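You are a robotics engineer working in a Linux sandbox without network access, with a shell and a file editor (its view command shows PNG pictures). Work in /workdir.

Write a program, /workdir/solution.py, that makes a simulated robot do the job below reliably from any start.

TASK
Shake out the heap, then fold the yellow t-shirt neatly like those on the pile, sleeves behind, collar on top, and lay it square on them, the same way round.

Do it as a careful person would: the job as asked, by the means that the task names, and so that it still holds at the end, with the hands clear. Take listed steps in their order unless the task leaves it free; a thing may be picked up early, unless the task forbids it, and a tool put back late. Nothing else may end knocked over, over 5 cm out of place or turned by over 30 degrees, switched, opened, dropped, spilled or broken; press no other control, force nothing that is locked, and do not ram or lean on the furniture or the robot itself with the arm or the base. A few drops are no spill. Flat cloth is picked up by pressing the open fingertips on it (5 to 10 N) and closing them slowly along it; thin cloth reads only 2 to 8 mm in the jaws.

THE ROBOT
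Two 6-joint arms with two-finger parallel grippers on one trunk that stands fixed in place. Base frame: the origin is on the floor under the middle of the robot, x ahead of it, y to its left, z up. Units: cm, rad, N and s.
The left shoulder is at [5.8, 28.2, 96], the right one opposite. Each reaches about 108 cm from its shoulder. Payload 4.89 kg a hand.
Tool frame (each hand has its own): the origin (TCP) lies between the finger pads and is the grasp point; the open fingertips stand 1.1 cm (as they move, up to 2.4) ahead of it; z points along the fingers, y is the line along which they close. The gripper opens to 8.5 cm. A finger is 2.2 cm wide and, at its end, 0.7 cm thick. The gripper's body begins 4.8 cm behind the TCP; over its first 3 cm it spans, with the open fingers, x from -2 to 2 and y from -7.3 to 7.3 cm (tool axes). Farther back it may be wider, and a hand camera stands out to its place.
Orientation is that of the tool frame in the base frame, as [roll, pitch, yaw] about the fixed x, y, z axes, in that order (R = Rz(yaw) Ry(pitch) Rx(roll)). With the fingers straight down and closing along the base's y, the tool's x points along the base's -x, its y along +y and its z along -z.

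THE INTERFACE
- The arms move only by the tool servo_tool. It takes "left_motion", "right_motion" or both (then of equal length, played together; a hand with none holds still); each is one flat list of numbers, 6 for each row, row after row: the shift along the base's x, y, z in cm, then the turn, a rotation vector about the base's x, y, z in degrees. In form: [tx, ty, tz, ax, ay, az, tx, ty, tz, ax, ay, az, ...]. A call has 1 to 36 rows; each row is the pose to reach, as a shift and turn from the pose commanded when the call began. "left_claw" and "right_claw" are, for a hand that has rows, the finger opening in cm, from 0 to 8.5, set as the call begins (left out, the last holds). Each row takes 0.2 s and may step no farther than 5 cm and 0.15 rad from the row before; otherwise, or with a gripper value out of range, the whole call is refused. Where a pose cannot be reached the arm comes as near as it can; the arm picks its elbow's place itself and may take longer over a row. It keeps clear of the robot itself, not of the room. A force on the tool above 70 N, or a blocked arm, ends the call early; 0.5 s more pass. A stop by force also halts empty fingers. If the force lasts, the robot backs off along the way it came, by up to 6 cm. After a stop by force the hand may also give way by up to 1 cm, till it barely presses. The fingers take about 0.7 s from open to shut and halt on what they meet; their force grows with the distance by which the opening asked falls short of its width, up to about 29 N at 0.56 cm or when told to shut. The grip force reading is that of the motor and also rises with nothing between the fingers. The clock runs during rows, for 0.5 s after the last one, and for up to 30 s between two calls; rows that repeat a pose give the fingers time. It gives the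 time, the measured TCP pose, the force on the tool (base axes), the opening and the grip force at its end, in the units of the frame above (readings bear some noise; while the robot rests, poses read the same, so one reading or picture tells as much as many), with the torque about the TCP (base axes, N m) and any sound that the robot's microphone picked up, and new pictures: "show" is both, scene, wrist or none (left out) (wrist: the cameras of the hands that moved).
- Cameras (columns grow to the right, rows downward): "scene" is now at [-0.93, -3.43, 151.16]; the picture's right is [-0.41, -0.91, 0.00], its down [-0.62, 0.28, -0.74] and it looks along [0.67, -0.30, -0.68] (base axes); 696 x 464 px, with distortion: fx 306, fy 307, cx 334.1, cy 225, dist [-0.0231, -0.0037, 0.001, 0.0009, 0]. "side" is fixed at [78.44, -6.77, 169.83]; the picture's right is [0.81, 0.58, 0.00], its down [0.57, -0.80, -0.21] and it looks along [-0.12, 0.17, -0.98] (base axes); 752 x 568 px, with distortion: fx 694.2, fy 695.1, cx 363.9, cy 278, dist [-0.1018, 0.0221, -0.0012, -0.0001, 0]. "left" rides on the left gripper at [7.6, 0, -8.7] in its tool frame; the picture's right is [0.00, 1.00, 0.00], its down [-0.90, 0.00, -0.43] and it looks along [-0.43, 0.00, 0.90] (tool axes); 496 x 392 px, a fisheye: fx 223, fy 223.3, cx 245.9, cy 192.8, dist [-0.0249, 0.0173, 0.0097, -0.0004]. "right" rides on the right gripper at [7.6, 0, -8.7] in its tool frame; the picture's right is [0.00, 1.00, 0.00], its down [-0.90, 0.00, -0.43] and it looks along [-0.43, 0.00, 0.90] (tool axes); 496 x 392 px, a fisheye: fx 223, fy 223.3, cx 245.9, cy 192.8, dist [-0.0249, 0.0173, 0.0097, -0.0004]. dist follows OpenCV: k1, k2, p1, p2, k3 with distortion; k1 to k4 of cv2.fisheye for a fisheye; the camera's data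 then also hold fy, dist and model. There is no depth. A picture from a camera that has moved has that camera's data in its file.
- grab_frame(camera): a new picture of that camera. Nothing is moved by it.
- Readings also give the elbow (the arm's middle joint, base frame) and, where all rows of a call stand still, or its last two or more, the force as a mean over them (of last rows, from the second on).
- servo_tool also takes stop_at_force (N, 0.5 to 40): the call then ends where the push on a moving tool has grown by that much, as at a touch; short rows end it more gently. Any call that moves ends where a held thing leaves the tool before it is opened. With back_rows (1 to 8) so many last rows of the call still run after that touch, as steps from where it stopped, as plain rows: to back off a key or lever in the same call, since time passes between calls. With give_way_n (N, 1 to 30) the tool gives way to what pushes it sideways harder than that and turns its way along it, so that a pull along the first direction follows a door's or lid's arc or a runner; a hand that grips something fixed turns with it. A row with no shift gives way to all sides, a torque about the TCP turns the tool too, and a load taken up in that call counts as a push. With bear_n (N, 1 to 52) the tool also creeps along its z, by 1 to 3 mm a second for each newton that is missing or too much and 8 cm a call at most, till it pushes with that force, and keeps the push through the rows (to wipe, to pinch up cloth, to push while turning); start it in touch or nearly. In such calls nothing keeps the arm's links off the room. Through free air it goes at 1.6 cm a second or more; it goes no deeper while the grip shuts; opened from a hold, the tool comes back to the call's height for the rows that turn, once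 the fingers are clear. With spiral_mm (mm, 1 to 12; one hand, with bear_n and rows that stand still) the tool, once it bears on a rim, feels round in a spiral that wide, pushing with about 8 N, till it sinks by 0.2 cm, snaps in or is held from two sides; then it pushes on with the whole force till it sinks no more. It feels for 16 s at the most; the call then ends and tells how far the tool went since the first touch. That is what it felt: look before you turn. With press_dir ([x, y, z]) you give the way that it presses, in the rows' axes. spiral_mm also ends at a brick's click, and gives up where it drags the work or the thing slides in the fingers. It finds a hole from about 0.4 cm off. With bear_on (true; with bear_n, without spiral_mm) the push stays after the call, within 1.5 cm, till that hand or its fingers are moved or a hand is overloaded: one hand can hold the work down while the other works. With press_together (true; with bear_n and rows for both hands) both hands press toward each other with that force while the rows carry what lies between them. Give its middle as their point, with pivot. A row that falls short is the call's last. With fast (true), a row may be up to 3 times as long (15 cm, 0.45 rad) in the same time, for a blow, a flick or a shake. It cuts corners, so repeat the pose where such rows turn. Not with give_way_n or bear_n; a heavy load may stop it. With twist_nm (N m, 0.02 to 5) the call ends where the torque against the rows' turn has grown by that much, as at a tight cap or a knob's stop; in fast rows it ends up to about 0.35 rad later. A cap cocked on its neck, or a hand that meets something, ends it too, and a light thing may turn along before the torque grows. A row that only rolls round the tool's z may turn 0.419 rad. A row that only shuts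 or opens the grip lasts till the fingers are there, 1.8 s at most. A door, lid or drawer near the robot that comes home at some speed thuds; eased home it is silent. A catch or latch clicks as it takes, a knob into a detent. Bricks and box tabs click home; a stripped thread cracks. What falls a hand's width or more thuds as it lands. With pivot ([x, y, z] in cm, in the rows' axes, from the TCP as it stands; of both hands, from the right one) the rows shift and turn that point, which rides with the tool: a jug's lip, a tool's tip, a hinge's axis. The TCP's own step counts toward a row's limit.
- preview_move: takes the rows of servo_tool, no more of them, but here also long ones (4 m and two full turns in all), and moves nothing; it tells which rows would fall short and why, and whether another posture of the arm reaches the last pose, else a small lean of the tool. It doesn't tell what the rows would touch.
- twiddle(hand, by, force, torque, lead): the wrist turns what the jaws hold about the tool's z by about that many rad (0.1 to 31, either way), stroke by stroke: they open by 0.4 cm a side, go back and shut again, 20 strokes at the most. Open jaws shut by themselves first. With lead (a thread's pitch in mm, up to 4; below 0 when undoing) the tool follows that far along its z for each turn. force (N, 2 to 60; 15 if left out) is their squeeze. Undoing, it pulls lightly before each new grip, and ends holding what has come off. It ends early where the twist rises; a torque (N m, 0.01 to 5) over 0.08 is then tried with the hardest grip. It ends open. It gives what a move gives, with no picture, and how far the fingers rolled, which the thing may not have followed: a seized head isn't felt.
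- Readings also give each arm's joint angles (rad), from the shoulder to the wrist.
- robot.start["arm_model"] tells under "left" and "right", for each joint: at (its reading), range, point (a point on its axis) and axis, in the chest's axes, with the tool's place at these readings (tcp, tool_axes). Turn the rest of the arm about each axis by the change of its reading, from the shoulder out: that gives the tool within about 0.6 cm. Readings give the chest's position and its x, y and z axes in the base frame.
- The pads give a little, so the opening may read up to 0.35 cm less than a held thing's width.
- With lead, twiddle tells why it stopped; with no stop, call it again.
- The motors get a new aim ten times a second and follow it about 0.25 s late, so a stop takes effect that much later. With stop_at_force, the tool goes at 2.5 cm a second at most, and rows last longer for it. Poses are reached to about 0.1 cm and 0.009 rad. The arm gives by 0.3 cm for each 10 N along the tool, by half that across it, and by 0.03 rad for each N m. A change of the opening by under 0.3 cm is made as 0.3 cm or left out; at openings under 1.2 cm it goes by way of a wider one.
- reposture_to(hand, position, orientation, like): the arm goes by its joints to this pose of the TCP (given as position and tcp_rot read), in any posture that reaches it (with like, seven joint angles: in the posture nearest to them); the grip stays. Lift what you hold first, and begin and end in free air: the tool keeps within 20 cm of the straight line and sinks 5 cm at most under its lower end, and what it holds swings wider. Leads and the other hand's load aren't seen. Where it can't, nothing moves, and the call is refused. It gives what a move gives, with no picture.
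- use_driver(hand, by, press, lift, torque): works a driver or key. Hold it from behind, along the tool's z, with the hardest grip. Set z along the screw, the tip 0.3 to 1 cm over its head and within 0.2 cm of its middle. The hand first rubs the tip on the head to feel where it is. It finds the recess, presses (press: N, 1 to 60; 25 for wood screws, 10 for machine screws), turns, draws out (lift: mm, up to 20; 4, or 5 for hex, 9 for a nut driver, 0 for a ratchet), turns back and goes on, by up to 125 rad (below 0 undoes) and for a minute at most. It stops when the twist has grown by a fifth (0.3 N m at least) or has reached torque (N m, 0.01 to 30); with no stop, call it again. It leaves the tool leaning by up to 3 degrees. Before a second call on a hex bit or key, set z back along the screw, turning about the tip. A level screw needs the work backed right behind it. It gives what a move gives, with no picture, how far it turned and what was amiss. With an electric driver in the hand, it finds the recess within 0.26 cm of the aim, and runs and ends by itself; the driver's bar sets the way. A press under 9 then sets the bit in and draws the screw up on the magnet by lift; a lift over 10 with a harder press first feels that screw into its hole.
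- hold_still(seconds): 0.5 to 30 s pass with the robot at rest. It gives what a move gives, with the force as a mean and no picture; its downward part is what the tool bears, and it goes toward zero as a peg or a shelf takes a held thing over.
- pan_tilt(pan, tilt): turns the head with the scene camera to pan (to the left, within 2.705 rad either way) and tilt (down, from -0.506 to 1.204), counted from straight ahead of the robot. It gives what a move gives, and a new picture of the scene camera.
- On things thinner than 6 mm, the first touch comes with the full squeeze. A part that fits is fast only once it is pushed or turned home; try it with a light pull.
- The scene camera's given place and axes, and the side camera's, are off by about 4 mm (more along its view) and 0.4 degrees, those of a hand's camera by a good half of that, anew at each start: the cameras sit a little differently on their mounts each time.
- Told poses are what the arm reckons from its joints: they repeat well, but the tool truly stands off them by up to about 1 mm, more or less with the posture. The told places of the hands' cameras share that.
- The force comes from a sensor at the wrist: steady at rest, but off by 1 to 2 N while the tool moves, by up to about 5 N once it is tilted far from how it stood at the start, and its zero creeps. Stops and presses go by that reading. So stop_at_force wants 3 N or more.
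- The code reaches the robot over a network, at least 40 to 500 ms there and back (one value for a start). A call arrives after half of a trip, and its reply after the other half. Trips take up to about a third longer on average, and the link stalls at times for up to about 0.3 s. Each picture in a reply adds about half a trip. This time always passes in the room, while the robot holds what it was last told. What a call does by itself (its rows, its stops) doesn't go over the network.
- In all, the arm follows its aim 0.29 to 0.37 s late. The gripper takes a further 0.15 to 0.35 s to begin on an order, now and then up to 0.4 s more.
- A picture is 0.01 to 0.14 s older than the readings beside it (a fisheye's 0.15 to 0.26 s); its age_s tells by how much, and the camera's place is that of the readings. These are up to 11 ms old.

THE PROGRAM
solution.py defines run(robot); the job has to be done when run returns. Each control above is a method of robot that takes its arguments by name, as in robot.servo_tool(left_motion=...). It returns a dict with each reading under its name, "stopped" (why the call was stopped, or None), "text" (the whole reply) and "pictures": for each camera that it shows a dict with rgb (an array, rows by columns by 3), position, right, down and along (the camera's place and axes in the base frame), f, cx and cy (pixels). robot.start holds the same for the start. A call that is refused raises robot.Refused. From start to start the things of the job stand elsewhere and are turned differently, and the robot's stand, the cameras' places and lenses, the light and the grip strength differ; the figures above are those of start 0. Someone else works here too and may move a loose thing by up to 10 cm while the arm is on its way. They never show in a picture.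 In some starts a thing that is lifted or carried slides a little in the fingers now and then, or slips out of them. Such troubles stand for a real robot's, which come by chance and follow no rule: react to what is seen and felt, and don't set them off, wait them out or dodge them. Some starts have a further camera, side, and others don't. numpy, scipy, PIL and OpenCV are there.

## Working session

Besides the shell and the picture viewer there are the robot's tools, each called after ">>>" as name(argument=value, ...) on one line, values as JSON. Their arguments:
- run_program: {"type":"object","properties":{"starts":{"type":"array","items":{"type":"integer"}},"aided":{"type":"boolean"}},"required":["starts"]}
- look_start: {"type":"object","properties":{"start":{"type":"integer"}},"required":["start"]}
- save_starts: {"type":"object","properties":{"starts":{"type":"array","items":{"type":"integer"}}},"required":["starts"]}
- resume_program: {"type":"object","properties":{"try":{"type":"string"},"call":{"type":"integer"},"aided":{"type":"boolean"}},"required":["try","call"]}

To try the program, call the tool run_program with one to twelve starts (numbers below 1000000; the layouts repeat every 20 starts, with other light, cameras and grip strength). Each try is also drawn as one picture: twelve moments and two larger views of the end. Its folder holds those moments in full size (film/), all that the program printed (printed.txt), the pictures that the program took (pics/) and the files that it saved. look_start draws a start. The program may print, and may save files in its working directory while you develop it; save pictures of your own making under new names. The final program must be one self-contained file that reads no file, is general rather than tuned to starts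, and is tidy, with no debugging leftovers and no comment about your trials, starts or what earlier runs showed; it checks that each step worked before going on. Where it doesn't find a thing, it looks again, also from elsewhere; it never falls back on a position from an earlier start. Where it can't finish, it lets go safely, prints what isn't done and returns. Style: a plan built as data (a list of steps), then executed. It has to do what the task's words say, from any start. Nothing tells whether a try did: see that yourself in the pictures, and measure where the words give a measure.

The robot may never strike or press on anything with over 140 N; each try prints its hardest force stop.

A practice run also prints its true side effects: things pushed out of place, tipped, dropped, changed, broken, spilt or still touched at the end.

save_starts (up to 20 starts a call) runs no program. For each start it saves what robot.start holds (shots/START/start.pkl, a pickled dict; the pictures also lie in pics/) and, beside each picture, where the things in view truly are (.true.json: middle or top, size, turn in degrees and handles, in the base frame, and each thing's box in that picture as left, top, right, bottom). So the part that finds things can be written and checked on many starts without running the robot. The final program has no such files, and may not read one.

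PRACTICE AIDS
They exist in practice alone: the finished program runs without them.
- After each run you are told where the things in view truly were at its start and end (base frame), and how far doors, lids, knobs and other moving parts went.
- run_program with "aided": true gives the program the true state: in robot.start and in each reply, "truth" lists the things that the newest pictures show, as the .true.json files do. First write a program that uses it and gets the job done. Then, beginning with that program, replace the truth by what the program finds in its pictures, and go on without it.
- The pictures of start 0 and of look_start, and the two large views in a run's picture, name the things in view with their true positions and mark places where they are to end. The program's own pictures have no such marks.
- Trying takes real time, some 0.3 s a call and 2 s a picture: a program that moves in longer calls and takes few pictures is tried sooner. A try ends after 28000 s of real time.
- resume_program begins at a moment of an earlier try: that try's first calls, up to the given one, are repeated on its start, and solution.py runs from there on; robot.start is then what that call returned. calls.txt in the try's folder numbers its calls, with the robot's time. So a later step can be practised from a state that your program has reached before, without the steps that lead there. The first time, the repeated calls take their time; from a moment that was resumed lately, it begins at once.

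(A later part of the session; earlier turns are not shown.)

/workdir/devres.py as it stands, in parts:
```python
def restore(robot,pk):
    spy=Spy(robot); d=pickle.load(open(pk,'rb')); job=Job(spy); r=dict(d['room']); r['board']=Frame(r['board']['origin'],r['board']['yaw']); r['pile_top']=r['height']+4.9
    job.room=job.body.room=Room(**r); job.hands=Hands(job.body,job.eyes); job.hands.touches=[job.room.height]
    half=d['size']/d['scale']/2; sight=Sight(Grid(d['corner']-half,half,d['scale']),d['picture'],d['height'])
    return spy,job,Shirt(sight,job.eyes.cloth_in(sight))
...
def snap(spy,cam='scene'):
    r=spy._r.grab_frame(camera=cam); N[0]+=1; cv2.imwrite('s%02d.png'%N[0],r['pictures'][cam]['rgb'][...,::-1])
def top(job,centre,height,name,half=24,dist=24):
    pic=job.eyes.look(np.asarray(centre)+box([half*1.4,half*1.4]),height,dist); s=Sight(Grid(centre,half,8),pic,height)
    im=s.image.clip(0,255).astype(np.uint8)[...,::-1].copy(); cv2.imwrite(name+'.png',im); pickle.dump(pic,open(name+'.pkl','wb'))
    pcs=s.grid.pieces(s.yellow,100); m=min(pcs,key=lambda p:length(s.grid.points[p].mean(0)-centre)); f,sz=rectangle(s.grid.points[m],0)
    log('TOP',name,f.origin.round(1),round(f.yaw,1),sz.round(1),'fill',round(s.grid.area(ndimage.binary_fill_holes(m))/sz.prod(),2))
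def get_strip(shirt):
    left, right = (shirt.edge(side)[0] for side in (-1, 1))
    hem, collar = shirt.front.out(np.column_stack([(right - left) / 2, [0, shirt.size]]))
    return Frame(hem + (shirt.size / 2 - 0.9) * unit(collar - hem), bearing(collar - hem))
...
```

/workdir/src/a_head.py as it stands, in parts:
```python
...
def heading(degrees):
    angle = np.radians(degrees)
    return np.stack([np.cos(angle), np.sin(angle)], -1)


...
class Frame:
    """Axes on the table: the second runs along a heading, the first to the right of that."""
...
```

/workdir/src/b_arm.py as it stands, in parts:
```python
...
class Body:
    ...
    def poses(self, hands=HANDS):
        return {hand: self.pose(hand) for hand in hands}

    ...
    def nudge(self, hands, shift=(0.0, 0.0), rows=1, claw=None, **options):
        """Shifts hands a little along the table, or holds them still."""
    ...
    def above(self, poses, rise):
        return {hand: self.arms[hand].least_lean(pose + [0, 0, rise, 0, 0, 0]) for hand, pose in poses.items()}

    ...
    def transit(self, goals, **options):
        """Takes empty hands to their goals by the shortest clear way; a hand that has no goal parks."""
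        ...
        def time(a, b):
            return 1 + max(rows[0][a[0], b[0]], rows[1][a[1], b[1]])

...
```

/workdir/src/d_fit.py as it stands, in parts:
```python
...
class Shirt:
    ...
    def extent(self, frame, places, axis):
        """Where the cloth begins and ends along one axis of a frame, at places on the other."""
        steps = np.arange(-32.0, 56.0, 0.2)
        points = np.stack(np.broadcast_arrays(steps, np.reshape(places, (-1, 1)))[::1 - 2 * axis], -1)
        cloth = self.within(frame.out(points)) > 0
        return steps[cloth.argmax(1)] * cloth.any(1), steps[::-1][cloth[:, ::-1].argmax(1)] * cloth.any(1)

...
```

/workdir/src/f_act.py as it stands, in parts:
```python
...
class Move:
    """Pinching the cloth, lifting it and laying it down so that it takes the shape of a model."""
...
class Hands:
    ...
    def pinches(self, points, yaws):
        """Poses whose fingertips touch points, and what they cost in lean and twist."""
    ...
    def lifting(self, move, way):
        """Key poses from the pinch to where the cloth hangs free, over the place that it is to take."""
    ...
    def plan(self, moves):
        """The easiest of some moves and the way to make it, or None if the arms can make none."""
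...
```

View /workdir/tmp/a.png

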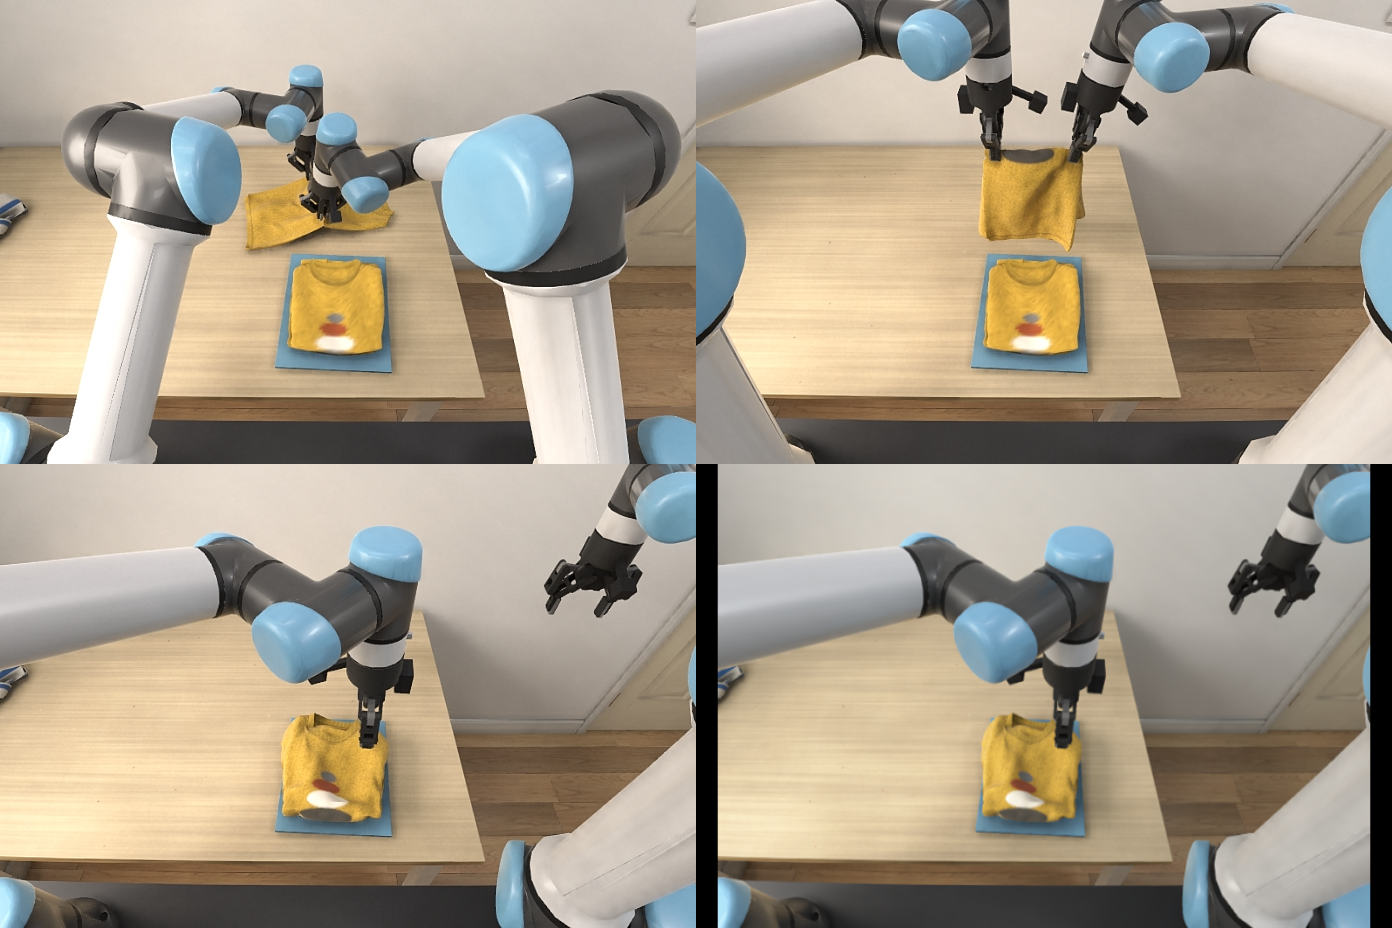

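View /workdir/runs/012_start284/film.png

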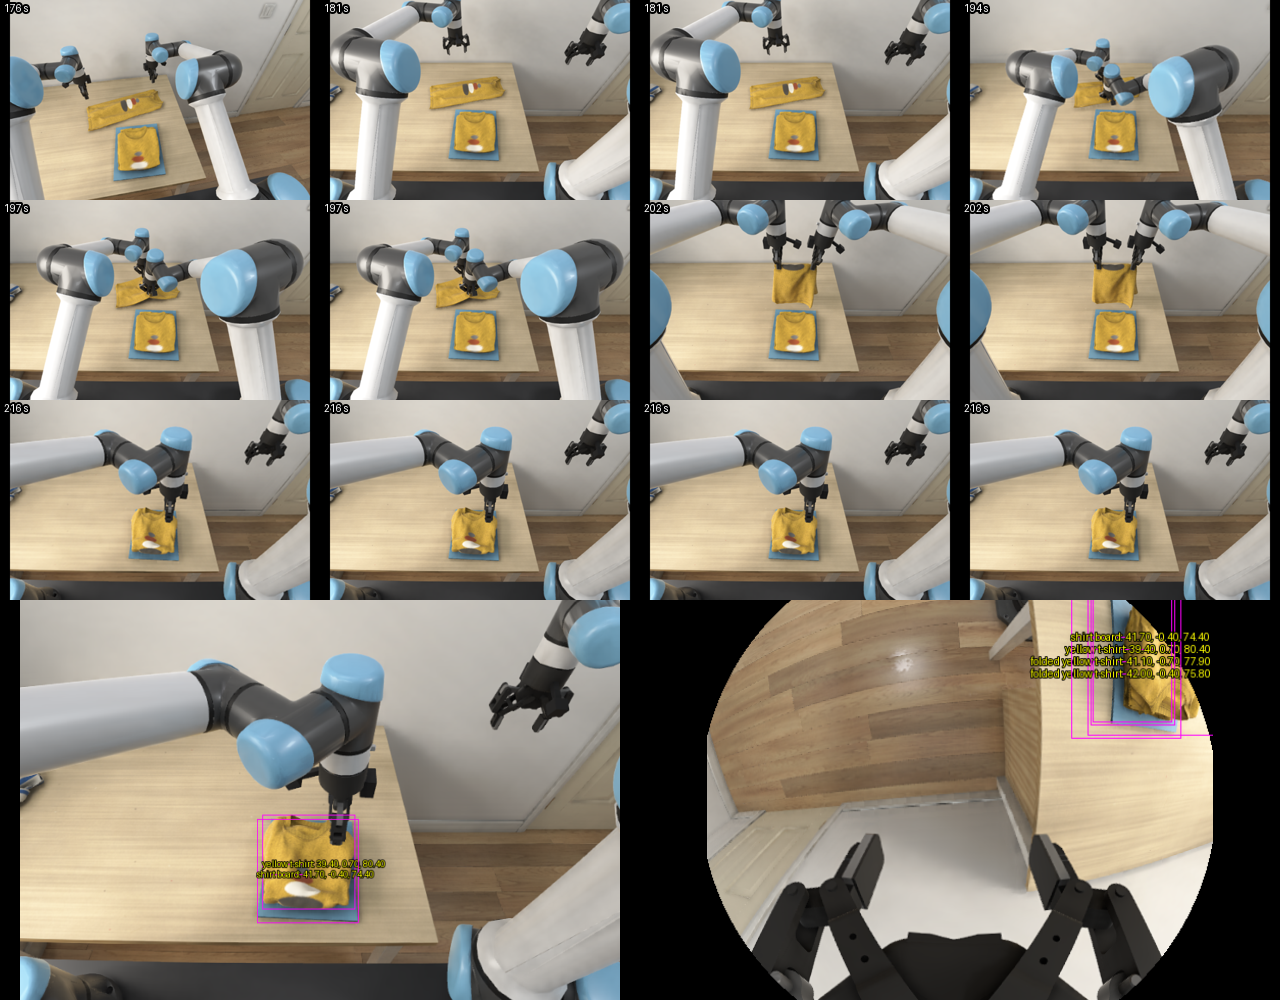

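```bash
cd /workdir; cat runs/010_start284/log.txt; cat runs/011_start284/log.txt; ls runs/010_start284 runs/011_start284; cat runs/010_start284/solution.py; which gcc g++ cc clang; python3 -c "import numba" ; python3 -c "import mujoco"; cat layouts.json | head -c 3000
```

```text
[({'left': [81.0, 7.0, 76.0, 103.0, -0.0, 0.0], 'right': [63.0, 2.0, 76.0, 103.0, -2.0, 10.0]}, np.float64(0.6)), ({'left': [81.0, 7.0, 76.0, 103.0, -0.0, 0.0], 'right': [63.0, 2.0, 76.0, -77.0, -2.0, 10.0]}, np.float64(0.6)), ({'left': [81.0, 7.0, 76.0, -77.0, 0.0, -0.0], 'right': [63.0, 2.0, 76.0, 103.0, -2.0, 10.0]}, np.float64(0.6)), ({'left': [81.0, 7.0, 76.0, -77.0, 0.0, -0.0], 'right': [63.0, 2.0, 76.0, -77.0, -2.0, 10.0]}, np.float64(0.6))]
margin 0.14884210467873515 [{'left': [81.0, 9.0, 80.0, 103.0, 0.0, -0.0], 'right': [63.0, 5.0, 80.0, 103.0, 5.0, 4.0]}, {'left': [79.0, 17.0, 86.0, 103.0, 0.0, -0.0], 'right': [61.0, 12.0, 86.0, 103.0, 9.0, 8.0]}, {'left': [76.0, 29.0, 88.0, 103.0, 0.0, -0.0], 'right': [58.0, 24.0, 88.0, 103.0, 7.0, 9.0]}, {'left': [74.0, 36.0, 88.0, 103.0, 0.0, -0.0], 'right': [56.0, 32.0, 88.0, 103.0, 1.0, 18.0]}, {'left': [73.0, 40.0, 86.0, 103.0, 0.0, -0.0], 'right': [55.0, 36.0, 86.0, 103.0, 18.0, -1.0]}, {'left': [71.0, 45.0, 81.0, 103.0, 0.0, 0.0], 'right': [54.0, 41.0, 81.0, 103.0, 9.0, 16.0]}, {'left': [71.0, 48.0, 78.0, 103.0, 0.0, 0.0], 'right': [53.0, 43.0, 78.0, 103.0, 9.0, 16.0]}]
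#1 pan_t 0 {'pan': 0.2, 'tilt': 0.8} c0.6 w3 t181.7 
#2 servo 17 {'left_claw': 5.0} c0.0 w8 t185.8  |l [80.6, 7.0, 85.6] (103, 0, 0) F[0.5, -0.1, 0.0] w5.02 |r [62.7, 2.5, 85.5] (103, -2, 9) F[-0.8, -0.6, 0.5] w5.02
#3 servo 3 {} c0.0 w12 t187.3  |l [80.5, 7.0, 76.4] (103, 0, 0) F[0.3, 0.1, 0.8] w5.02 |r [62.7, 2.4, 76.6] (103, -2, 9) F[-0.8, -0.1, 2.3] w5.02
#4 servo 2 {'bear_n': 7.2} c0.0 w18 t188.4  |l [80.6, 7.0, 76.2] (103, 0, 0) F[0.2, 0.8, 6.9] w5.05 |r [62.7, 2.5, 76.5] (103, -1, 9) F[-0.6, -0.2, 5.5] w5.05
#5 servo 6 {'bear_n': 7.2, 'left_claw': 0.0} c0.0 w47 t191.3  |l [80.5, 6.7, 76.6] (103, 0, 0) F[-2.8, 0.9, 6.0] w0.23 |r [62.9, 2.3, 76.8] (103, -1, 10) F[3.1, 2.6, 7.2] w0.23
#6 servo 7 {} c0.0 w69 t193.6  |l [78.5, 16.8, 86.0] (103, 0, 0) F[-1.8, -0.9, -0.3] w0.23 |r [60.6, 12.3, 85.9] (103, 8, 8) F[2.0, -0.5, -0.1] w0.23
#7 servo 6 {} c0.0 w85 t195.7  |l [75.7, 28.7, 88.5] (103, 0, 0) F[-1.7, -1.0, -0.2] w0.23 |r [57.8, 24.1, 88.4] (103, 7, 9) F[1.5, 1.1, -0.5] w0.23
#8 servo 8 {} c0.0 w108 t198.1  |l [72.6, 40.2, 86.4] (102, 0, 0) F[-1.1, -0.7, -0.1] w0.23 |r [54.8, 35.7, 86.4] (103, 17, 0) F[1.7, 0.5, -0.7] w0.23
#9 servo 6 {} c0.0 w126 t200.2  |l [70.8, 47.9, 77.9] (103, 0, 0) F[-1.3, -0.8, 0.6] w0.23 |r [52.9, 43.4, 78.0] (103, 8, 15) F[1.7, 0.4, -0.6] w0.23
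#10 servo 1 {'left_claw': 4.0} c0.0 w141 t201.8  |l [70.9, 47.9, 77.9] (103, 0, 0) F[0.4, -0.3, 0.1] w4.03 |r [52.9, 43.4, 77.9] (103, 8, 15) F[-0.4, -0.2, -0.4] w4.03
#11 servo 2 {} c0.0 w148 t202.9  |l [70.8, 47.9, 86.9] (103, 0, 0) F[0.3, 0.0, -0.2] w4.03 |r [52.8, 43.4, 86.9] (103, 10, 18) F[-0.3, 0.7, -1.4] w4.03
#12 servo 22 {'left_claw': 8.5, 'show': 'wrist'} c0.0 w158 t208.1  |l [72.6, 33.0, 113.6] (-7, 0, 0) F[0.5, 0.1, -0.4] w8.51 |r [57.7, -46.5, 108.0] (-4, 0, 0) F[-0.6, 0.0, 0.0] w8.51
      own [[66.0, 39.4, 74.2], [59.0, 40.2, 74.1], [64.3, 34.0, 76.2], [63.0, 30.8, 74.2]] neck [68.8, 22.8, 74.3] open 0.3 top 79.4
TOP top1 [64.2 35.4] 11.3 [27.  22.7] fill 0.78
#1 pan_t 0 {'pan': 0.1, 'tilt': 0.8} c0.1 w3 t181.1 
#2 servo 13 {'left_claw': 7.0} c0.1 w7 t184.6  |l [79.6, 6.8, 85.5] (13, 0, 0) F[0.2, -0.1, 0.3] w6.99 |r [63.2, 2.9, 85.5] (13, 14, 3) F[0.2, 0.1, -0.4] w6.99
#3 servo 3 {} c0.0 w12 t185.9  |l [79.6, 6.7, 76.5] (13, 0, 0) F[0.3, -0.3, 0.6] w6.99 |r [63.2, 2.9, 76.5] (13, 14, 3) F[-0.1, 0.3, -0.2] w6.99
#4 servo 2 {'bear_n': 7.0} c0.0 w18 t187.0  |l [79.6, 6.7, 75.9] (13, 0, 0) F[0.6, -0.3, 0.6] w6.99 |r [63.2, 2.9, 76.0] (13, 14, 3) F[-0.1, 0.2, 2.9] w7.03
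#5 servo 6 {'bear_n': 7.0, 'left_claw': 0.0} c0.0 w54 t191.3  |l [79.7, 6.5, 76.6] (13, 0, 0) F[0.5, 2.3, 6.9] w0.34 |r [63.3, 2.7, 76.8] (13, 14, 3) F[-0.6, 2.1, 6.5] w0.42
#6 servo 3 {} c0.0 w68 t192.7  |l [79.6, 6.7, 81.0] (13, 0, 0) F[-0.1, 0.1, -0.6] w0.34 |r [63.1, 2.8, 81.0] (13, 14, 3) F[-0.2, 0.3, -1.2] w0.42
#7 servo 2 {} c0.0 w80 t193.9  |l [79.6, 6.7, 77.6] (13, 0, 0) F[0.5, -0.2, 0.2] w0.34 |r [63.2, 2.9, 77.6] (13, 14, 3) F[0.0, 0.5, 0.1] w0.42
#8 servo 1 {'left_claw': 7.0} c0.0 w94 t195.8  |l [79.6, 6.7, 77.6] (13, 0, 0) F[0.6, 0.0, 0.4] w7.03 |r [63.2, 2.9, 77.6] (13, 14, 3) F[0.0, 0.0, 0.0] w7.03
#9 servo 2 {} c0.0 w98 t196.9  |l [79.6, 6.8, 86.5] (13, 0, 0) F[0.2, 0.3, -0.5] w7.03 |r [63.2, 2.9, 86.6] (13, 14, 3) F[0.2, 0.7, -0.9] w7.03
#10 servo 5 {'left_claw': 5.0} c0.1 w101 t198.7  |l [77.0, 19.4, 85.5] (13, 0, 0) F[-0.1, 0.0, 0.2] w5.05 |r [59.4, 15.4, 85.5] (13, 14, 3) F[-0.5, 0.4, -0.3] w5.05
#11 servo 3 {} c0.0 w107 t200.1  |l [76.9, 19.5, 76.6] (13, 0, 0) F[0.8, -0.1, 1.6] w5.05 |r [59.4, 15.3, 76.4] (13, 14, 3) F[-0.6, 0.4, -0.8] w5.05
#12 servo 2 {'bear_n': 18.0} c0.0 w126 t201.8  |l [77.1, 19.4, 76.5] (13, 0, 0) F[-0.6, 0.8, 16.2] w4.22 |r [59.4, 15.4, 76.3] (13, 14, 3) F[-2.1, -2.4, 17.2] w5.09
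#13 servo 6 {'bear_n': 18.0, 'left_claw': 0.0} c0.0 w209 t209.2  |l [77.1, 19.3, 76.7] (13, 0, 0) F[-1.3, 2.7, 17.6] w0.65 |r [59.5, 15.2, 76.6] (13, 15, 3) F[-3.4, -1.3, 17.4] w0.34
#14 servo 3 {} c0.0 w227 t210.5  |l [76.8, 19.4, 80.5] (13, 0, 0) F[0.3, -0.3, -0.6] w0.65 |r [59.4, 15.2, 80.4] (13, 14, 2) F[0.5, 0.9, -1.4] w0.3
#15 servo 2 {} c0.0 w244 t211.8  |l [77.0, 19.5, 77.6] (12, 0, 0) F[0.5, 0.2, 1.1] w0.65 |r [59.4, 15.3, 77.6] (13, 14, 3) F[0.1, -0.1, -0.4] w0.3
#16 servo 1 {'left_claw': 5.0} c0.0 w262 t214.1  |l [77.0, 19.5, 77.6] (12, 0, 0) F[0.2, 0.0, 0.2] w5.05 |r [59.4, 15.3, 77.6] (13, 14, 3) F[-0.2, -0.3, -0.1] w5.05
#17 servo 2 {} c0.0 w267 t215.2  |l [77.0, 19.5, 86.5] (12, 0, 0) F[0.3, -0.1, -0.4] w5.05 |r [59.5, 15.3, 86.5] (13, 14, 3) F[0.3, -0.4, -1.2] w5.05
#18 servo 8 {'left_claw': 5.0} c0.1 w269 t217.8  |l [82.2, -5.0, 85.5] (13, 0, 0) F[0.0, 0.0, -0.2] w5.05 |r [65.9, -8.8, 85.6] (13, 9, 2) F[0.1, -0.5, -0.2] w5.05
#19 servo 3 {} c0.0 w273 t219.1  |l [82.2, -5.0, 76.6] (13, 0, 0) F[0.0, 0.2, 2.2] w5.05 |r [65.9, -8.8, 76.5] (13, 9, 2) F[1.0, -0.2, 2.2] w5.05
#20 servo 2 {'bear_n': 12.0} c0.0 w287 t221.2  |l [82.2, -5.0, 76.4] (12, 0, 0) F[1.0, -0.5, 6.9] w5.17 |r [65.9, -8.8, 76.4] (13, 10, 2) F[0.1, -0.3, 9.2] w5.09
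#21 servo 6 {'bear_n': 12.0, 'left_claw': 0.0} c0.0 w352 t225.1  |l [82.3, -5.2, 76.8] (12, 0, 0) F[-2.1, 3.1, 12.8] w0.34 |r [66.0, -9.0, 76.8] (13, 10, 2) F[0.1, 4.0, 11.4] w0.61
#22 servo 3 {} c0.0 w375 t226.4  |l [82.1, -5.1, 80.8] (13, 0, 0) F[0.1, -0.3, -0.2] w0.34 |r [65.8, -8.9, 80.8] (13, 9, 2) F[0.0, -0.1, -1.0] w0.57
#23 servo 2 {} c0.0 w395 t227.7  |l [82.1, -5.0, 77.5] (12, 0, 0) F[0.0, -0.3, 0.8] w0.34 |r [65.9, -8.8, 77.5] (13, 9, 2) F[0.1, 0.4, 0.2] w0.57
#24 servo 1 {'left_claw': 5.0} c0.0 w413 t229.4  |l [82.1, -4.9, 77.5] (12, 0, 0) F[0.6, -0.1, 0.1] w5.02 |r [65.9, -8.8, 77.5] (13, 9, 2) F[0.0, 0.4, 0.0] w5.05
#25 servo 2 {} c0.0 w419 t230.7  |l [82.1, -5.0, 86.5] (12, 0, 0) F[0.1, 0.6, 0.1] w5.02 |r [65.9, -8.8, 86.5] (13, 9, 2) F[0.3, 0.2, -1.1] w5.05
runs/010_start284:
calls.txt
core.py
film
film.png
log.txt
pics
printed.txt
s01.png
s02.png
s03.png
s04.png
s05.png
solution.py
top1.pkl
top1.png

runs/011_start284:
calls.txt
core.py
film
film.png
log.txt
pics
printed.txt
s01.png
s02.png
s03.png
solution.py
exec(open('/workdir/devx.py').read())
exec(open('/workdir/devres.py').read())
exec(open('/workdir/exp.py').read())
{"0": {"px": 49.0, "py": 13.5, "yaw": 1.0, "xb": 108.0, "ye": -25.0}, "1": {"px": 48.8, "py": 10.8, "yaw": 3.0, "xb": 108.8, "ye": -24.7}, "2": {"px": 40.9, "py": 12.5, "yaw": -2.0, "xb": 103.4, "ye": -20.0}, "3": {"px": 47.4, "py": 12.4, "yaw": 13.0, "xb": 109.4, "ye": -25.1}, "4": {"px": 41.7, "py": -0.4, "yaw": -2.0, "xb": 102.7, "ye": -31.9}, "5": {"px": 43.4, "py": 18.5, "yaw": -8.0, "xb": 101.4, "ye": -20.0}, "6": {"px": 52.0, "py": 5.3, "yaw": -5.0, "xb": 113.0, "ye": -24.7}, "7": {"px": 46.3, "py": -0.4, "yaw": 2.0, "xb": 108.8, "ye": -30.4}, "8": {"px": 44.6, "py": 20.8, "yaw": -7.0, "xb": 108.6, "ye": -10.2}, "9": {"px": 45.6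, "py": 20.6, "yaw": 9.0, "xb": 102.6, "ye": -19.9}, "10": {"px": 49.4, "py": 23.9, "yaw": 0.0, "xb": 108.4, "ye": -9.100000000000001}, "11": {"px": 46.8, "py": 1.9, "yaw": 1.0, "xb": 108.8, "ye": -29.1}, "12": {"px": 51.3, "py": -2.6, "yaw": 2.0, "xb": 113.8, "ye": -40.1}, "13": {"px": 43.1, "py": 60.7, "yaw": -14.0, "xb": 102.6, "ye": 19.700000000000003}, "14": {"px": 46.8, "py": 19.9, "yaw": -3.0, "xb": 101.8, "ye": -18.6}, "15": {"px": 42.1, "py": 23.6, "yaw": -10.0, "xb": 101.6, "ye": -14.899999999999999}, "16": {"px": 49.2, "py": 25.0, "yaw": 2.0, "xb": 110.2, "ye": -14.0}, "17": {"px": 39.9, "py": 11.8, "yaw": -1.0, "xb": 102.4, "ye": -20.2}, "18": {"px": 46.9, "py": 35.9, "yaw": -3.0, "xb": 107.4, "ye": -5.600000000000001}, "19": {"px": 41.8, "py": 8.1, "yaw": -15.0, "xb": 102.3, "ye": -29.9}}which: no gcc in (/usr/local/sbin:/usr/local/bin:/usr/sbin:/usr/bin:/sbin:/bin)
which: no g++ in (/usr/local/sbin:/usr/local/bin:/usr/sbin:/usr/bin:/sbin:/bin)
which: no cc in (/usr/local/sbin:/usr/local/bin:/usr/sbin:/usr/bin:/sbin:/bin)
which: no clang in (/usr/local/sbin:/usr/local/bin:/usr/sbin:/usr/bin:/sbin:/bin)
Traceback (most recent call last):
  File "<string>", line 1, in <module>
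    import numba
ModuleNotFoundError: No module named 'numba'
```

```bash
cd /workdir; cat >> devres.py <<'E'
def variant_no():
    import fcntl
    with open('/workdir/tmp/counter','r+') as f:
        fcntl.flock(f,fcntl.LOCK_EX); v=int(f.read() or 0); f.seek(0); f.write(str(v+1)); f.truncate()
    log('VARIANT',v,time.strftime('%T')); return v
def strip_way(job,shirt,inset,level=0.0,back=-11.4):
    room=job.room; strip=get_strip(shirt); rise=room.pile_top-room.height
    low, high = (np.median(ends) for ends in shirt.extent(strip, level+np.array([-1, 0, 1]), 0))
    spots = np.array([(low + inset, level), (high - inset, level)])
    course = [(b, h + rise) for b, h in ((27, 26), (24, 21.6), (14, 13), (5, 5), (0, 1.9))]
    m=Move(strip.out(spots), [strip.yaw] * 2, spots - spots.mean(0), box([20, 24]) + [0, 11], course,26 + rise, target=Frame(room.board.out([0,back]), room.board.yaw), opening=5.0, pace=2.3)
    r=job.hands.plan([m]); log('way',{h:p.round(1).tolist() for h,p in r[1].pinches.items()},r[1].centre,r[1].angle,r[1].span)
    return r
E
cat > exp.py <<'E'
def run(robot):
  try:
    v=variant_no()
    spy,job,shirt=restore(robot,'/workdir/runs/009_start284/06_look.pkl'); H=job.hands; b=job.body; strip=get_strip(shirt); room=job.room
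    spy.pan_tilt(pan=0.0,tilt=0.85)
    inset,lift,op2=[(3.2,3.0,4.5),(2.2,4.0,5.0)][v%2]
    move,way=strip_way(job,shirt,inset); poses=way.pinches
    pr=dict(bear_n=8.0,press_dir=[0,0,-1]); sl=0.3*heading(strip.yaw)
    b.transit(b.above(poses,9),claw=5.0)
    b.go([poses],step=3.2); b.nudge(poses,rows=2,**pr); b.nudge(poses,sl,rows=6,claw=0.0,**pr)
    b.go([{h:p+[0,0,lift,0,0,0] for h,p in poses.items()}],step=1.5); snap(spy)
    b.nudge(poses,claw=op2,show='wrist'); snap(spy)
    pr['bear_n']=5.0
    b.go([{h:p+[0,0,0.3,0,0,0] for h,p in poses.items()}],step=1.5); b.nudge(poses,rows=2,**pr); b.nudge(poses,sl,rows=6,claw=0.0,**pr)
    ks=H.lifting(move,way)
    b.go(ks[:1],step=2); b.go(ks[1:],step=3); snap(spy)
    H.lay(move,way); top(job,room.board.origin,room.pile_top+1.5,'top1'); snap(spy)
  except Exception as e: log(traceback.format_exc()); print('ERR',e)
E
echo 0 > tmp/counter; cat tmp/fk.py | head -40
```

```text
import os,sys
os.chdir('/workdir/tmp'); open('log.txt','w'); exec(open('/workdir/solution.py').read())
sys.path.insert(0,'/workdir'); from fake import Fake
snap=lambda *a:None; top=lambda *a,**k:None
run(Fake(int(sys.argv[1]))); print(open('log.txt').read())
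```

>>> resume_program(try="009_start284", call=59, aided=true)

```text
start 284: the program ran to its end; ended at 226 s after 21 calls; force stops 0; side effects: none; picture: runs/013_start284/film.png
truly, at the start (base frame, cm): yellow t-shirt middle [75.6, -11.3, 77.5], its own corners (two of the hem, then the upper outer ends) [[73.0, -3.7, 74.2], [77.7, -10.1, 74.2], [67.2, -16.8, 74.1], [79.9, -2.9, 74.3]], the middle of its top edge [74.6, -21.9, 74.2], 18% lying open; folded yellow t-shirt middle [41.1, -0.7, 77.9], turned -91.0 degrees
truly, at the end (base frame, cm): yellow t-shirt middle [37.8, 0.8, 80.5], its own corners (two of the hem, then the upper outer ends) [[48.2, 5.2, 79.3], [45.4, -4.4, 80.5], [38.8, -2.6, 80.3], [44.6, -2.6, 79.8]], the middle of its top edge [50.6, 0.7, 79.1], 28% lying open; folded yellow t-shirt middle [41.1, -0.7, 77.9], turned -91.0 degrees; folded yellow t-shirt middle [42.0, -0.4, 75.8], turned -94.0 degrees; shirt board middle [41.7, -0.4, 74.4], turned -92.0 degrees
```

>>> resume_program(try="009_start284", call=59, aided=true)

```text
start 284: the program ran to its end; ended at 229 s after 21 calls; force stops 0; side effects: none; picture: runs/014_start284/film.png
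truly, at the start (base frame, cm): yellow t-shirt middle [75.6, -11.3, 77.5], its own corners (two of the hem, then the upper outer ends) [[73.0, -3.7, 74.2], [77.7, -10.1, 74.2], [67.2, -16.8, 74.1], [79.9, -2.9, 74.3]], the middle of its top edge [74.6, -21.9, 74.2], 18% lying open; folded yellow t-shirt middle [41.1, -0.7, 77.9], turned -91.0 degrees
truly, at the end (base frame, cm): yellow t-shirt middle [37.5, 0.4, 80.5], its own corners (two of the hem, then the upper outer ends) [[48.3, 5.4, 79.1], [46.1, -4.7, 80.6], [40.3, -0.6, 80.6], [44.7, -2.8, 79.7]], the middle of its top edge [50.5, -1.5, 79.1], 28% lying open; folded yellow t-shirt middle [41.1, -0.7, 77.9], turned -91.0 degrees; folded yellow t-shirt middle [42.0, -0.4, 75.8], turned -94.0 degrees; shirt board middle [41.7, -0.4, 74.4], turned -92.0 degrees
```

```bash
cd /workdir; cat runs/013*/log.txt runs/014*/log.txt
```

```text
VARIANT 0 20:59:18
#1 pan_t 0 {'pan': 0.0, 'tilt': 0.8} c0.1 w3 t181.1 
way {'left': [77.9, 6.3, 76.5, -166.7, -4.9, -1.1], 'right': [65.1, 3.3, 76.5, 13.3, 14.6, 3.4]} [29.97627351  0.10225888] 87.79740142822266 12.599999999999929
#2 servo 25 {'left_claw': 5.0} c0.5 w10 t187.3  |l [77.9, 6.4, 85.5] (-166, -4, -1) F[0.3, 0.0, 0.6] w5.02 |r [65.1, 3.2, 85.5] (13, 14, 3) F[0.0, 0.6, 0.4] w5.02
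#3 servo 3 {} c0.0 w16 t188.6  |l [77.9, 6.3, 76.5] (-166, -4, -1) F[0.6, -0.1, 1.5] w5.02 |r [65.1, 3.4, 76.6] (13, 14, 3) F[-0.1, -0.1, 3.4] w5.02
#4 servo 2 {'bear_n': 8.0} c0.0 w27 t189.8  |l [77.8, 6.3, 76.3] (-166, -4, -1) F[-0.2, 0.2, 5.8] w5.02 |r [65.1, 3.4, 76.5] (13, 14, 3) F[-0.8, -0.2, 6.8] w5.05
#5 servo 6 {'bear_n': 8.0, 'left_claw': 0.0} c0.0 w70 t193.6  |l [77.9, 6.1, 76.7] (-166, -4, -1) F[-0.7, 2.2, 8.4] w0.46 |r [65.2, 3.2, 76.9] (13, 14, 3) F[-0.8, 2.5, 8.9] w0.61
#6 servo 2 {} c0.0 w84 t194.7  |l [77.8, 6.2, 79.1] (-166, -5, -1) F[0.0, -0.1, -0.6] w0.46 |r [65.0, 3.2, 79.0] (13, 14, 3) F[1.0, 0.8, -0.4] w0.61
#7 servo 1 {'show': 'wrist', 'left_claw': 4.5} c0.0 w97 t196.3  |l [77.8, 6.2, 79.1] (-166, -5, -1) F[0.1, -0.1, -0.6] w4.52 |r [65.0, 3.2, 79.0] (13, 14, 3) F[0.5, 0.6, -0.5] w4.48
      own [[70.0, 24.9, 74.3], [62.8, 24.9, 74.2], [76.5, -2.8, 74.7], [75.9, -7.6, 74.8]] neck [77.6, -16.6, 74.2] open 0.47 top 78.7
#8 servo 2 {} c0.0 w103 t197.7  |l [77.9, 6.4, 76.8] (-167, -4, -1) F[0.1, -0.2, 0.7] w4.56 |r [65.0, 3.4, 76.8] (13, 14, 3) F[-0.7, 0.3, -1.0] w4.48
#9 servo 2 {'bear_n': 5.0} c0.0 w109 t198.8  |l [77.9, 6.4, 76.6] (-167, -4, -1) F[0.2, 0.2, 1.6] w4.56 |r [65.1, 3.4, 76.7] (13, 14, 3) F[-1.0, -0.1, 4.8] w4.52
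#10 servo 6 {'bear_n': 5.0, 'left_claw': 0.0} c0.0 w175 t205.5  |l [78.0, 6.1, 76.7] (-167, -4, -1) F[0.2, 1.7, 4.9] w0.61 |r [65.1, 3.2, 76.9] (12, 14, 3) F[-0.5, 2.6, 4.4] w0.68
#11 servo 4 {} c0.1 w192 t207.3  |l [77.9, 6.3, 83.1] (-166, 0, 0) F[0.1, 0.1, -0.8] w0.61 |r [65.0, 3.2, 83.0] (13, 14, 11) F[-0.3, 0.3, -1.4] w0.68
#12 servo 21 {} c0.0 w230 t212.2  |l [57.2, 5.7, 107.3] (-91, 0, 0) F[0.7, 0.2, -0.5] w0.61 |r [56.7, -7.5, 107.4] (87, -1, 11) F[0.1, -0.1, -0.1] w0.68
#13 servo 5 {} c0.2 w252 t214.2  |l [57.2, 5.4, 107.3] (-91, 0, 0) F[0.3, 0.0, -0.7] w0.61 |r [56.7, -7.2, 107.3] (87, 15, 10) F[-0.7, 0.1, -1.4] w0.68
#14 servo 18 {} c0.0 w292 t218.6  |l [30.2, 6.3, 83.2] (-92, 0, 0) F[1.1, -0.3, 0.6] w0.61 |r [29.8, -6.2, 83.2] (87, -7, 16) F[-0.1, -0.5, 0.8] w0.68
#15 servo 1 {'left_claw': 5.0} c0.0 w306 t220.1  |l [30.2, 6.4, 83.3] (-92, 0, 0) F[0.5, 0.2, 0.4] w4.98 |r [29.8, -6.2, 83.2] (87, -7, 16) F[-0.9, -0.9, 0.6] w5.05
#16 servo 2 {} c0.0 w316 t221.2  |l [30.2, 6.3, 92.2] (-92, 0, 0) F[0.0, 0.0, -0.5] w4.98 |r [29.8, -6.2, 92.2] (87, -7, 16) F[-0.8, -0.5, -0.1] w5.05
#17 servo 16 {'left_claw': 8.5, 'show': 'wrist'} c0.0 w327 t225.3  |l [35.2, -5.5, 104.0] (-94, 0, 0) F[0.4, 0.5, -0.4] w8.51 |r [57.7, -46.6, 108.0] (-5, 0, 0) F[-0.4, 0.1, 0.0] w8.51
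      own [[48.2, 5.2, 79.3], [45.4, -4.4, 80.5], [38.8, -2.6, 80.3], [44.6, -2.6, 79.8]] neck [50.6, 0.7, 79.1] open 0.28 top 83.5
TOP top1 [39.   0.8] -2.5 [21.9 25.4] fill 0.8
VARIANT 1 21:05:55
#1 pan_t 0 {'pan': 0.0, 'tilt': 0.8} c0.1 w2 t181.1 
way {'left': [78.8, 6.6, 76.5, -166.7, -4.9, -1.1], 'right': [64.2, 3.1, 76.5, 13.3, 9.7, 2.3]} [29.97627351  0.10225888] 87.79740142822266 14.599999999999929
#2 servo 25 {'left_claw': 5.0} c0.4 w8 t187.2  |l [78.9, 6.6, 85.5] (-166, -4, 0) F[0.4, 0.0, 0.4] w5.02 |r [64.2, 3.0, 85.5] (13, 9, 1) F[0.0, -0.2, -0.1] w5.02
#3 servo 3 {} c0.0 w13 t188.5  |l [78.8, 6.6, 76.5] (-166, -4, -1) F[0.3, 0.1, 0.8] w5.02 |r [64.2, 3.2, 76.5] (13, 9, 2) F[-0.5, -0.1, 0.7] w5.02
#4 servo 2 {'bear_n': 8.0} c0.0 w23 t189.8  |l [78.8, 6.6, 76.4] (-166, -4, -1) F[-1.0, 0.2, 6.9] w5.05 |r [64.2, 3.1, 76.4] (13, 9, 2) F[0.8, -0.5, 5.8] w5.05
#5 servo 6 {'bear_n': 8.0, 'left_claw': 0.0} c0.0 w73 t196.6  |l [79.0, 6.4, 76.6] (-166, -4, -1) F[-0.4, 2.1, 9.0] w0.68 |r [64.3, 3.0, 76.7] (13, 9, 2) F[-0.8, 2.6, 7.1] w0.68
#6 servo 3 {} c0.0 w86 t198.5  |l [78.8, 6.5, 80.0] (-166, -4, -1) F[0.2, -0.2, -0.4] w0.34 |r [64.2, 2.9, 80.0] (13, 9, 2) F[-0.1, 0.0, -2.0] w0.65
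#7 servo 1 {'show': 'wrist', 'left_claw': 5.0} c0.0 w95 t200.4  |l [78.8, 6.5, 80.0] (-166, -4, -1) F[0.4, -0.1, -0.6] w4.98 |r [64.2, 2.9, 80.0] (13, 9, 2) F[0.1, -0.1, -1.7] w5.05
      own [[69.5, 24.9, 74.2], [62.0, 24.6, 74.2], [76.2, -2.5, 74.7], [75.4, -7.4, 74.8]] neck [76.8, -16.7, 74.2] open 0.47 top 79.1
#8 servo 3 {} c0.0 w100 t201.9  |l [78.7, 6.6, 76.8] (-166, -4, 0) F[0.2, -0.2, 0.5] w4.98 |r [64.2, 3.2, 76.8] (13, 9, 2) F[0.3, -0.2, 0.3] w5.05
#9 servo 2 {'bear_n': 5.0} c0.0 w106 t203.0  |l [78.8, 6.6, 76.5] (-166, -4, 0) F[0.2, 0.0, 1.2] w4.98 |r [64.2, 3.2, 76.5] (13, 9, 2) F[0.0, -0.4, 1.0] w5.05
#10 servo 6 {'bear_n': 5.0, 'left_claw': 0.0} c0.0 w158 t209.7  |l [78.9, 6.4, 76.7] (-166, -4, 0) F[-0.5, 1.4, 4.7] w0.53 |r [64.3, 3.0, 76.8] (13, 9, 2) F[0.0, 1.6, 4.3] w0.65
#11 servo 4 {} c0.2 w179 t211.4  |l [78.7, 6.5, 83.1] (-166, 0, 0) F[0.2, 0.0, -0.9] w0.49 |r [64.2, 3.0, 83.1] (13, 9, 7) F[0.3, 0.3, -0.9] w0.65
#12 servo 22 {} c0.0 w224 t216.5  |l [57.3, 6.6, 107.2] (-92, 0, 0) F[0.8, 0.1, -0.4] w0.49 |r [56.7, -8.4, 107.3] (87, -3, 5) F[-0.2, 0.0, -0.1] w0.61
#13 servo 3 {} c0.2 w238 t218.1  |l [57.2, 6.4, 107.4] (-92, 0, -5) F[0.1, -0.4, -0.9] w0.49 |r [56.7, -8.2, 107.2] (87, 0, 0) F[-0.2, -0.7, -0.2] w0.61
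#14 servo 18 {} c0.0 w291 t222.4  |l [30.2, 7.4, 83.2] (-91, 0, 0) F[0.9, 0.0, 0.4] w0.49 |r [29.7, -7.2, 83.2] (87, 0, 5) F[0.6, 0.5, 0.6] w0.61
#15 servo 1 {'left_claw': 5.0} c0.0 w319 t224.2  |l [30.2, 7.3, 83.2] (-91, 0, 0) F[0.4, 0.0, 0.2] w5.02 |r [29.7, -7.2, 83.2] (88, 0, 6) F[-0.2, 0.5, 0.4] w5.05
#16 servo 2 {} c0.0 w332 t225.3  |l [30.2, 7.4, 92.1] (-91, 0, 0) F[0.2, 0.1, -0.5] w5.02 |r [29.7, -7.2, 92.2] (88, 0, 6) F[-0.7, -0.4, -0.6] w5.05
#17 servo 14 {'left_claw': 8.5, 'show': 'wrist'} c0.0 w343 t228.8  |l [35.2, -5.5, 104.0] (-95, 0, 0) F[0.1, 0.0, -0.3] w8.51 |r [57.8, -46.6, 108.0] (-5, 0, 0) F[-0.4, 0.0, -0.1] w8.51
      own [[48.3, 5.4, 79.1], [46.1, -4.7, 80.6], [40.3, -0.6, 80.6], [44.7, -2.8, 79.7]] neck [50.5, -1.5, 79.1] open 0.28 top 84.0
TOP top1 [39.1 -0. ] -5.0 [22.8 25.6] fill 0.79
```

```bash
cd /workdir; python3 - <<'E'
import cv2,numpy as np,glob
rows=[]
for r in ('013','014'):
    d=glob.glob(f'runs/{r}_*')[0]
    ims=[cv2.resize(cv2.imread(f)[y0:y0+200,x0:x0+200],(380,380),interpolation=cv2.INTER_CUBIC) for f,(x0,y0) in zip(sorted(glob.glob(d+'/s0*.png'))[1:],[(220,120),(230,100),(230,200)])]
    ims.append(cv2.resize(cv2.imread(d+'/top1.png')[50:340,50:340],(380,380),interpolation=cv2.INTER_CUBIC))
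    rows.append(np.hstack(ims))
d='runs/013_start284/pics/'; fs=sorted(glob.glob(d+'*left.png'))+sorted(glob.glob(d+'*right.png')); print(fs)
rows.append(np.hstack([cv2.resize(cv2.imread(f),(380,300)) for f in [fs[1],fs[4],sorted(glob.glob('runs/014_start284/pics/*left.png'))[1],sorted(glob.glob('runs/014_start284/pics/*right.png'))[1]]]))
cv2.imwrite('tmp/a.png',np.vstack(rows))
E
```

```text
['runs/013_start284/pics/084_left.png', 'runs/013_start284/pics/093_left.png', 'runs/013_start284/pics/106_left.png', 'runs/013_start284/pics/084_right.png', 'runs/013_start284/pics/093_right.png', 'runs/013_start284/pics/106_right.png']
```

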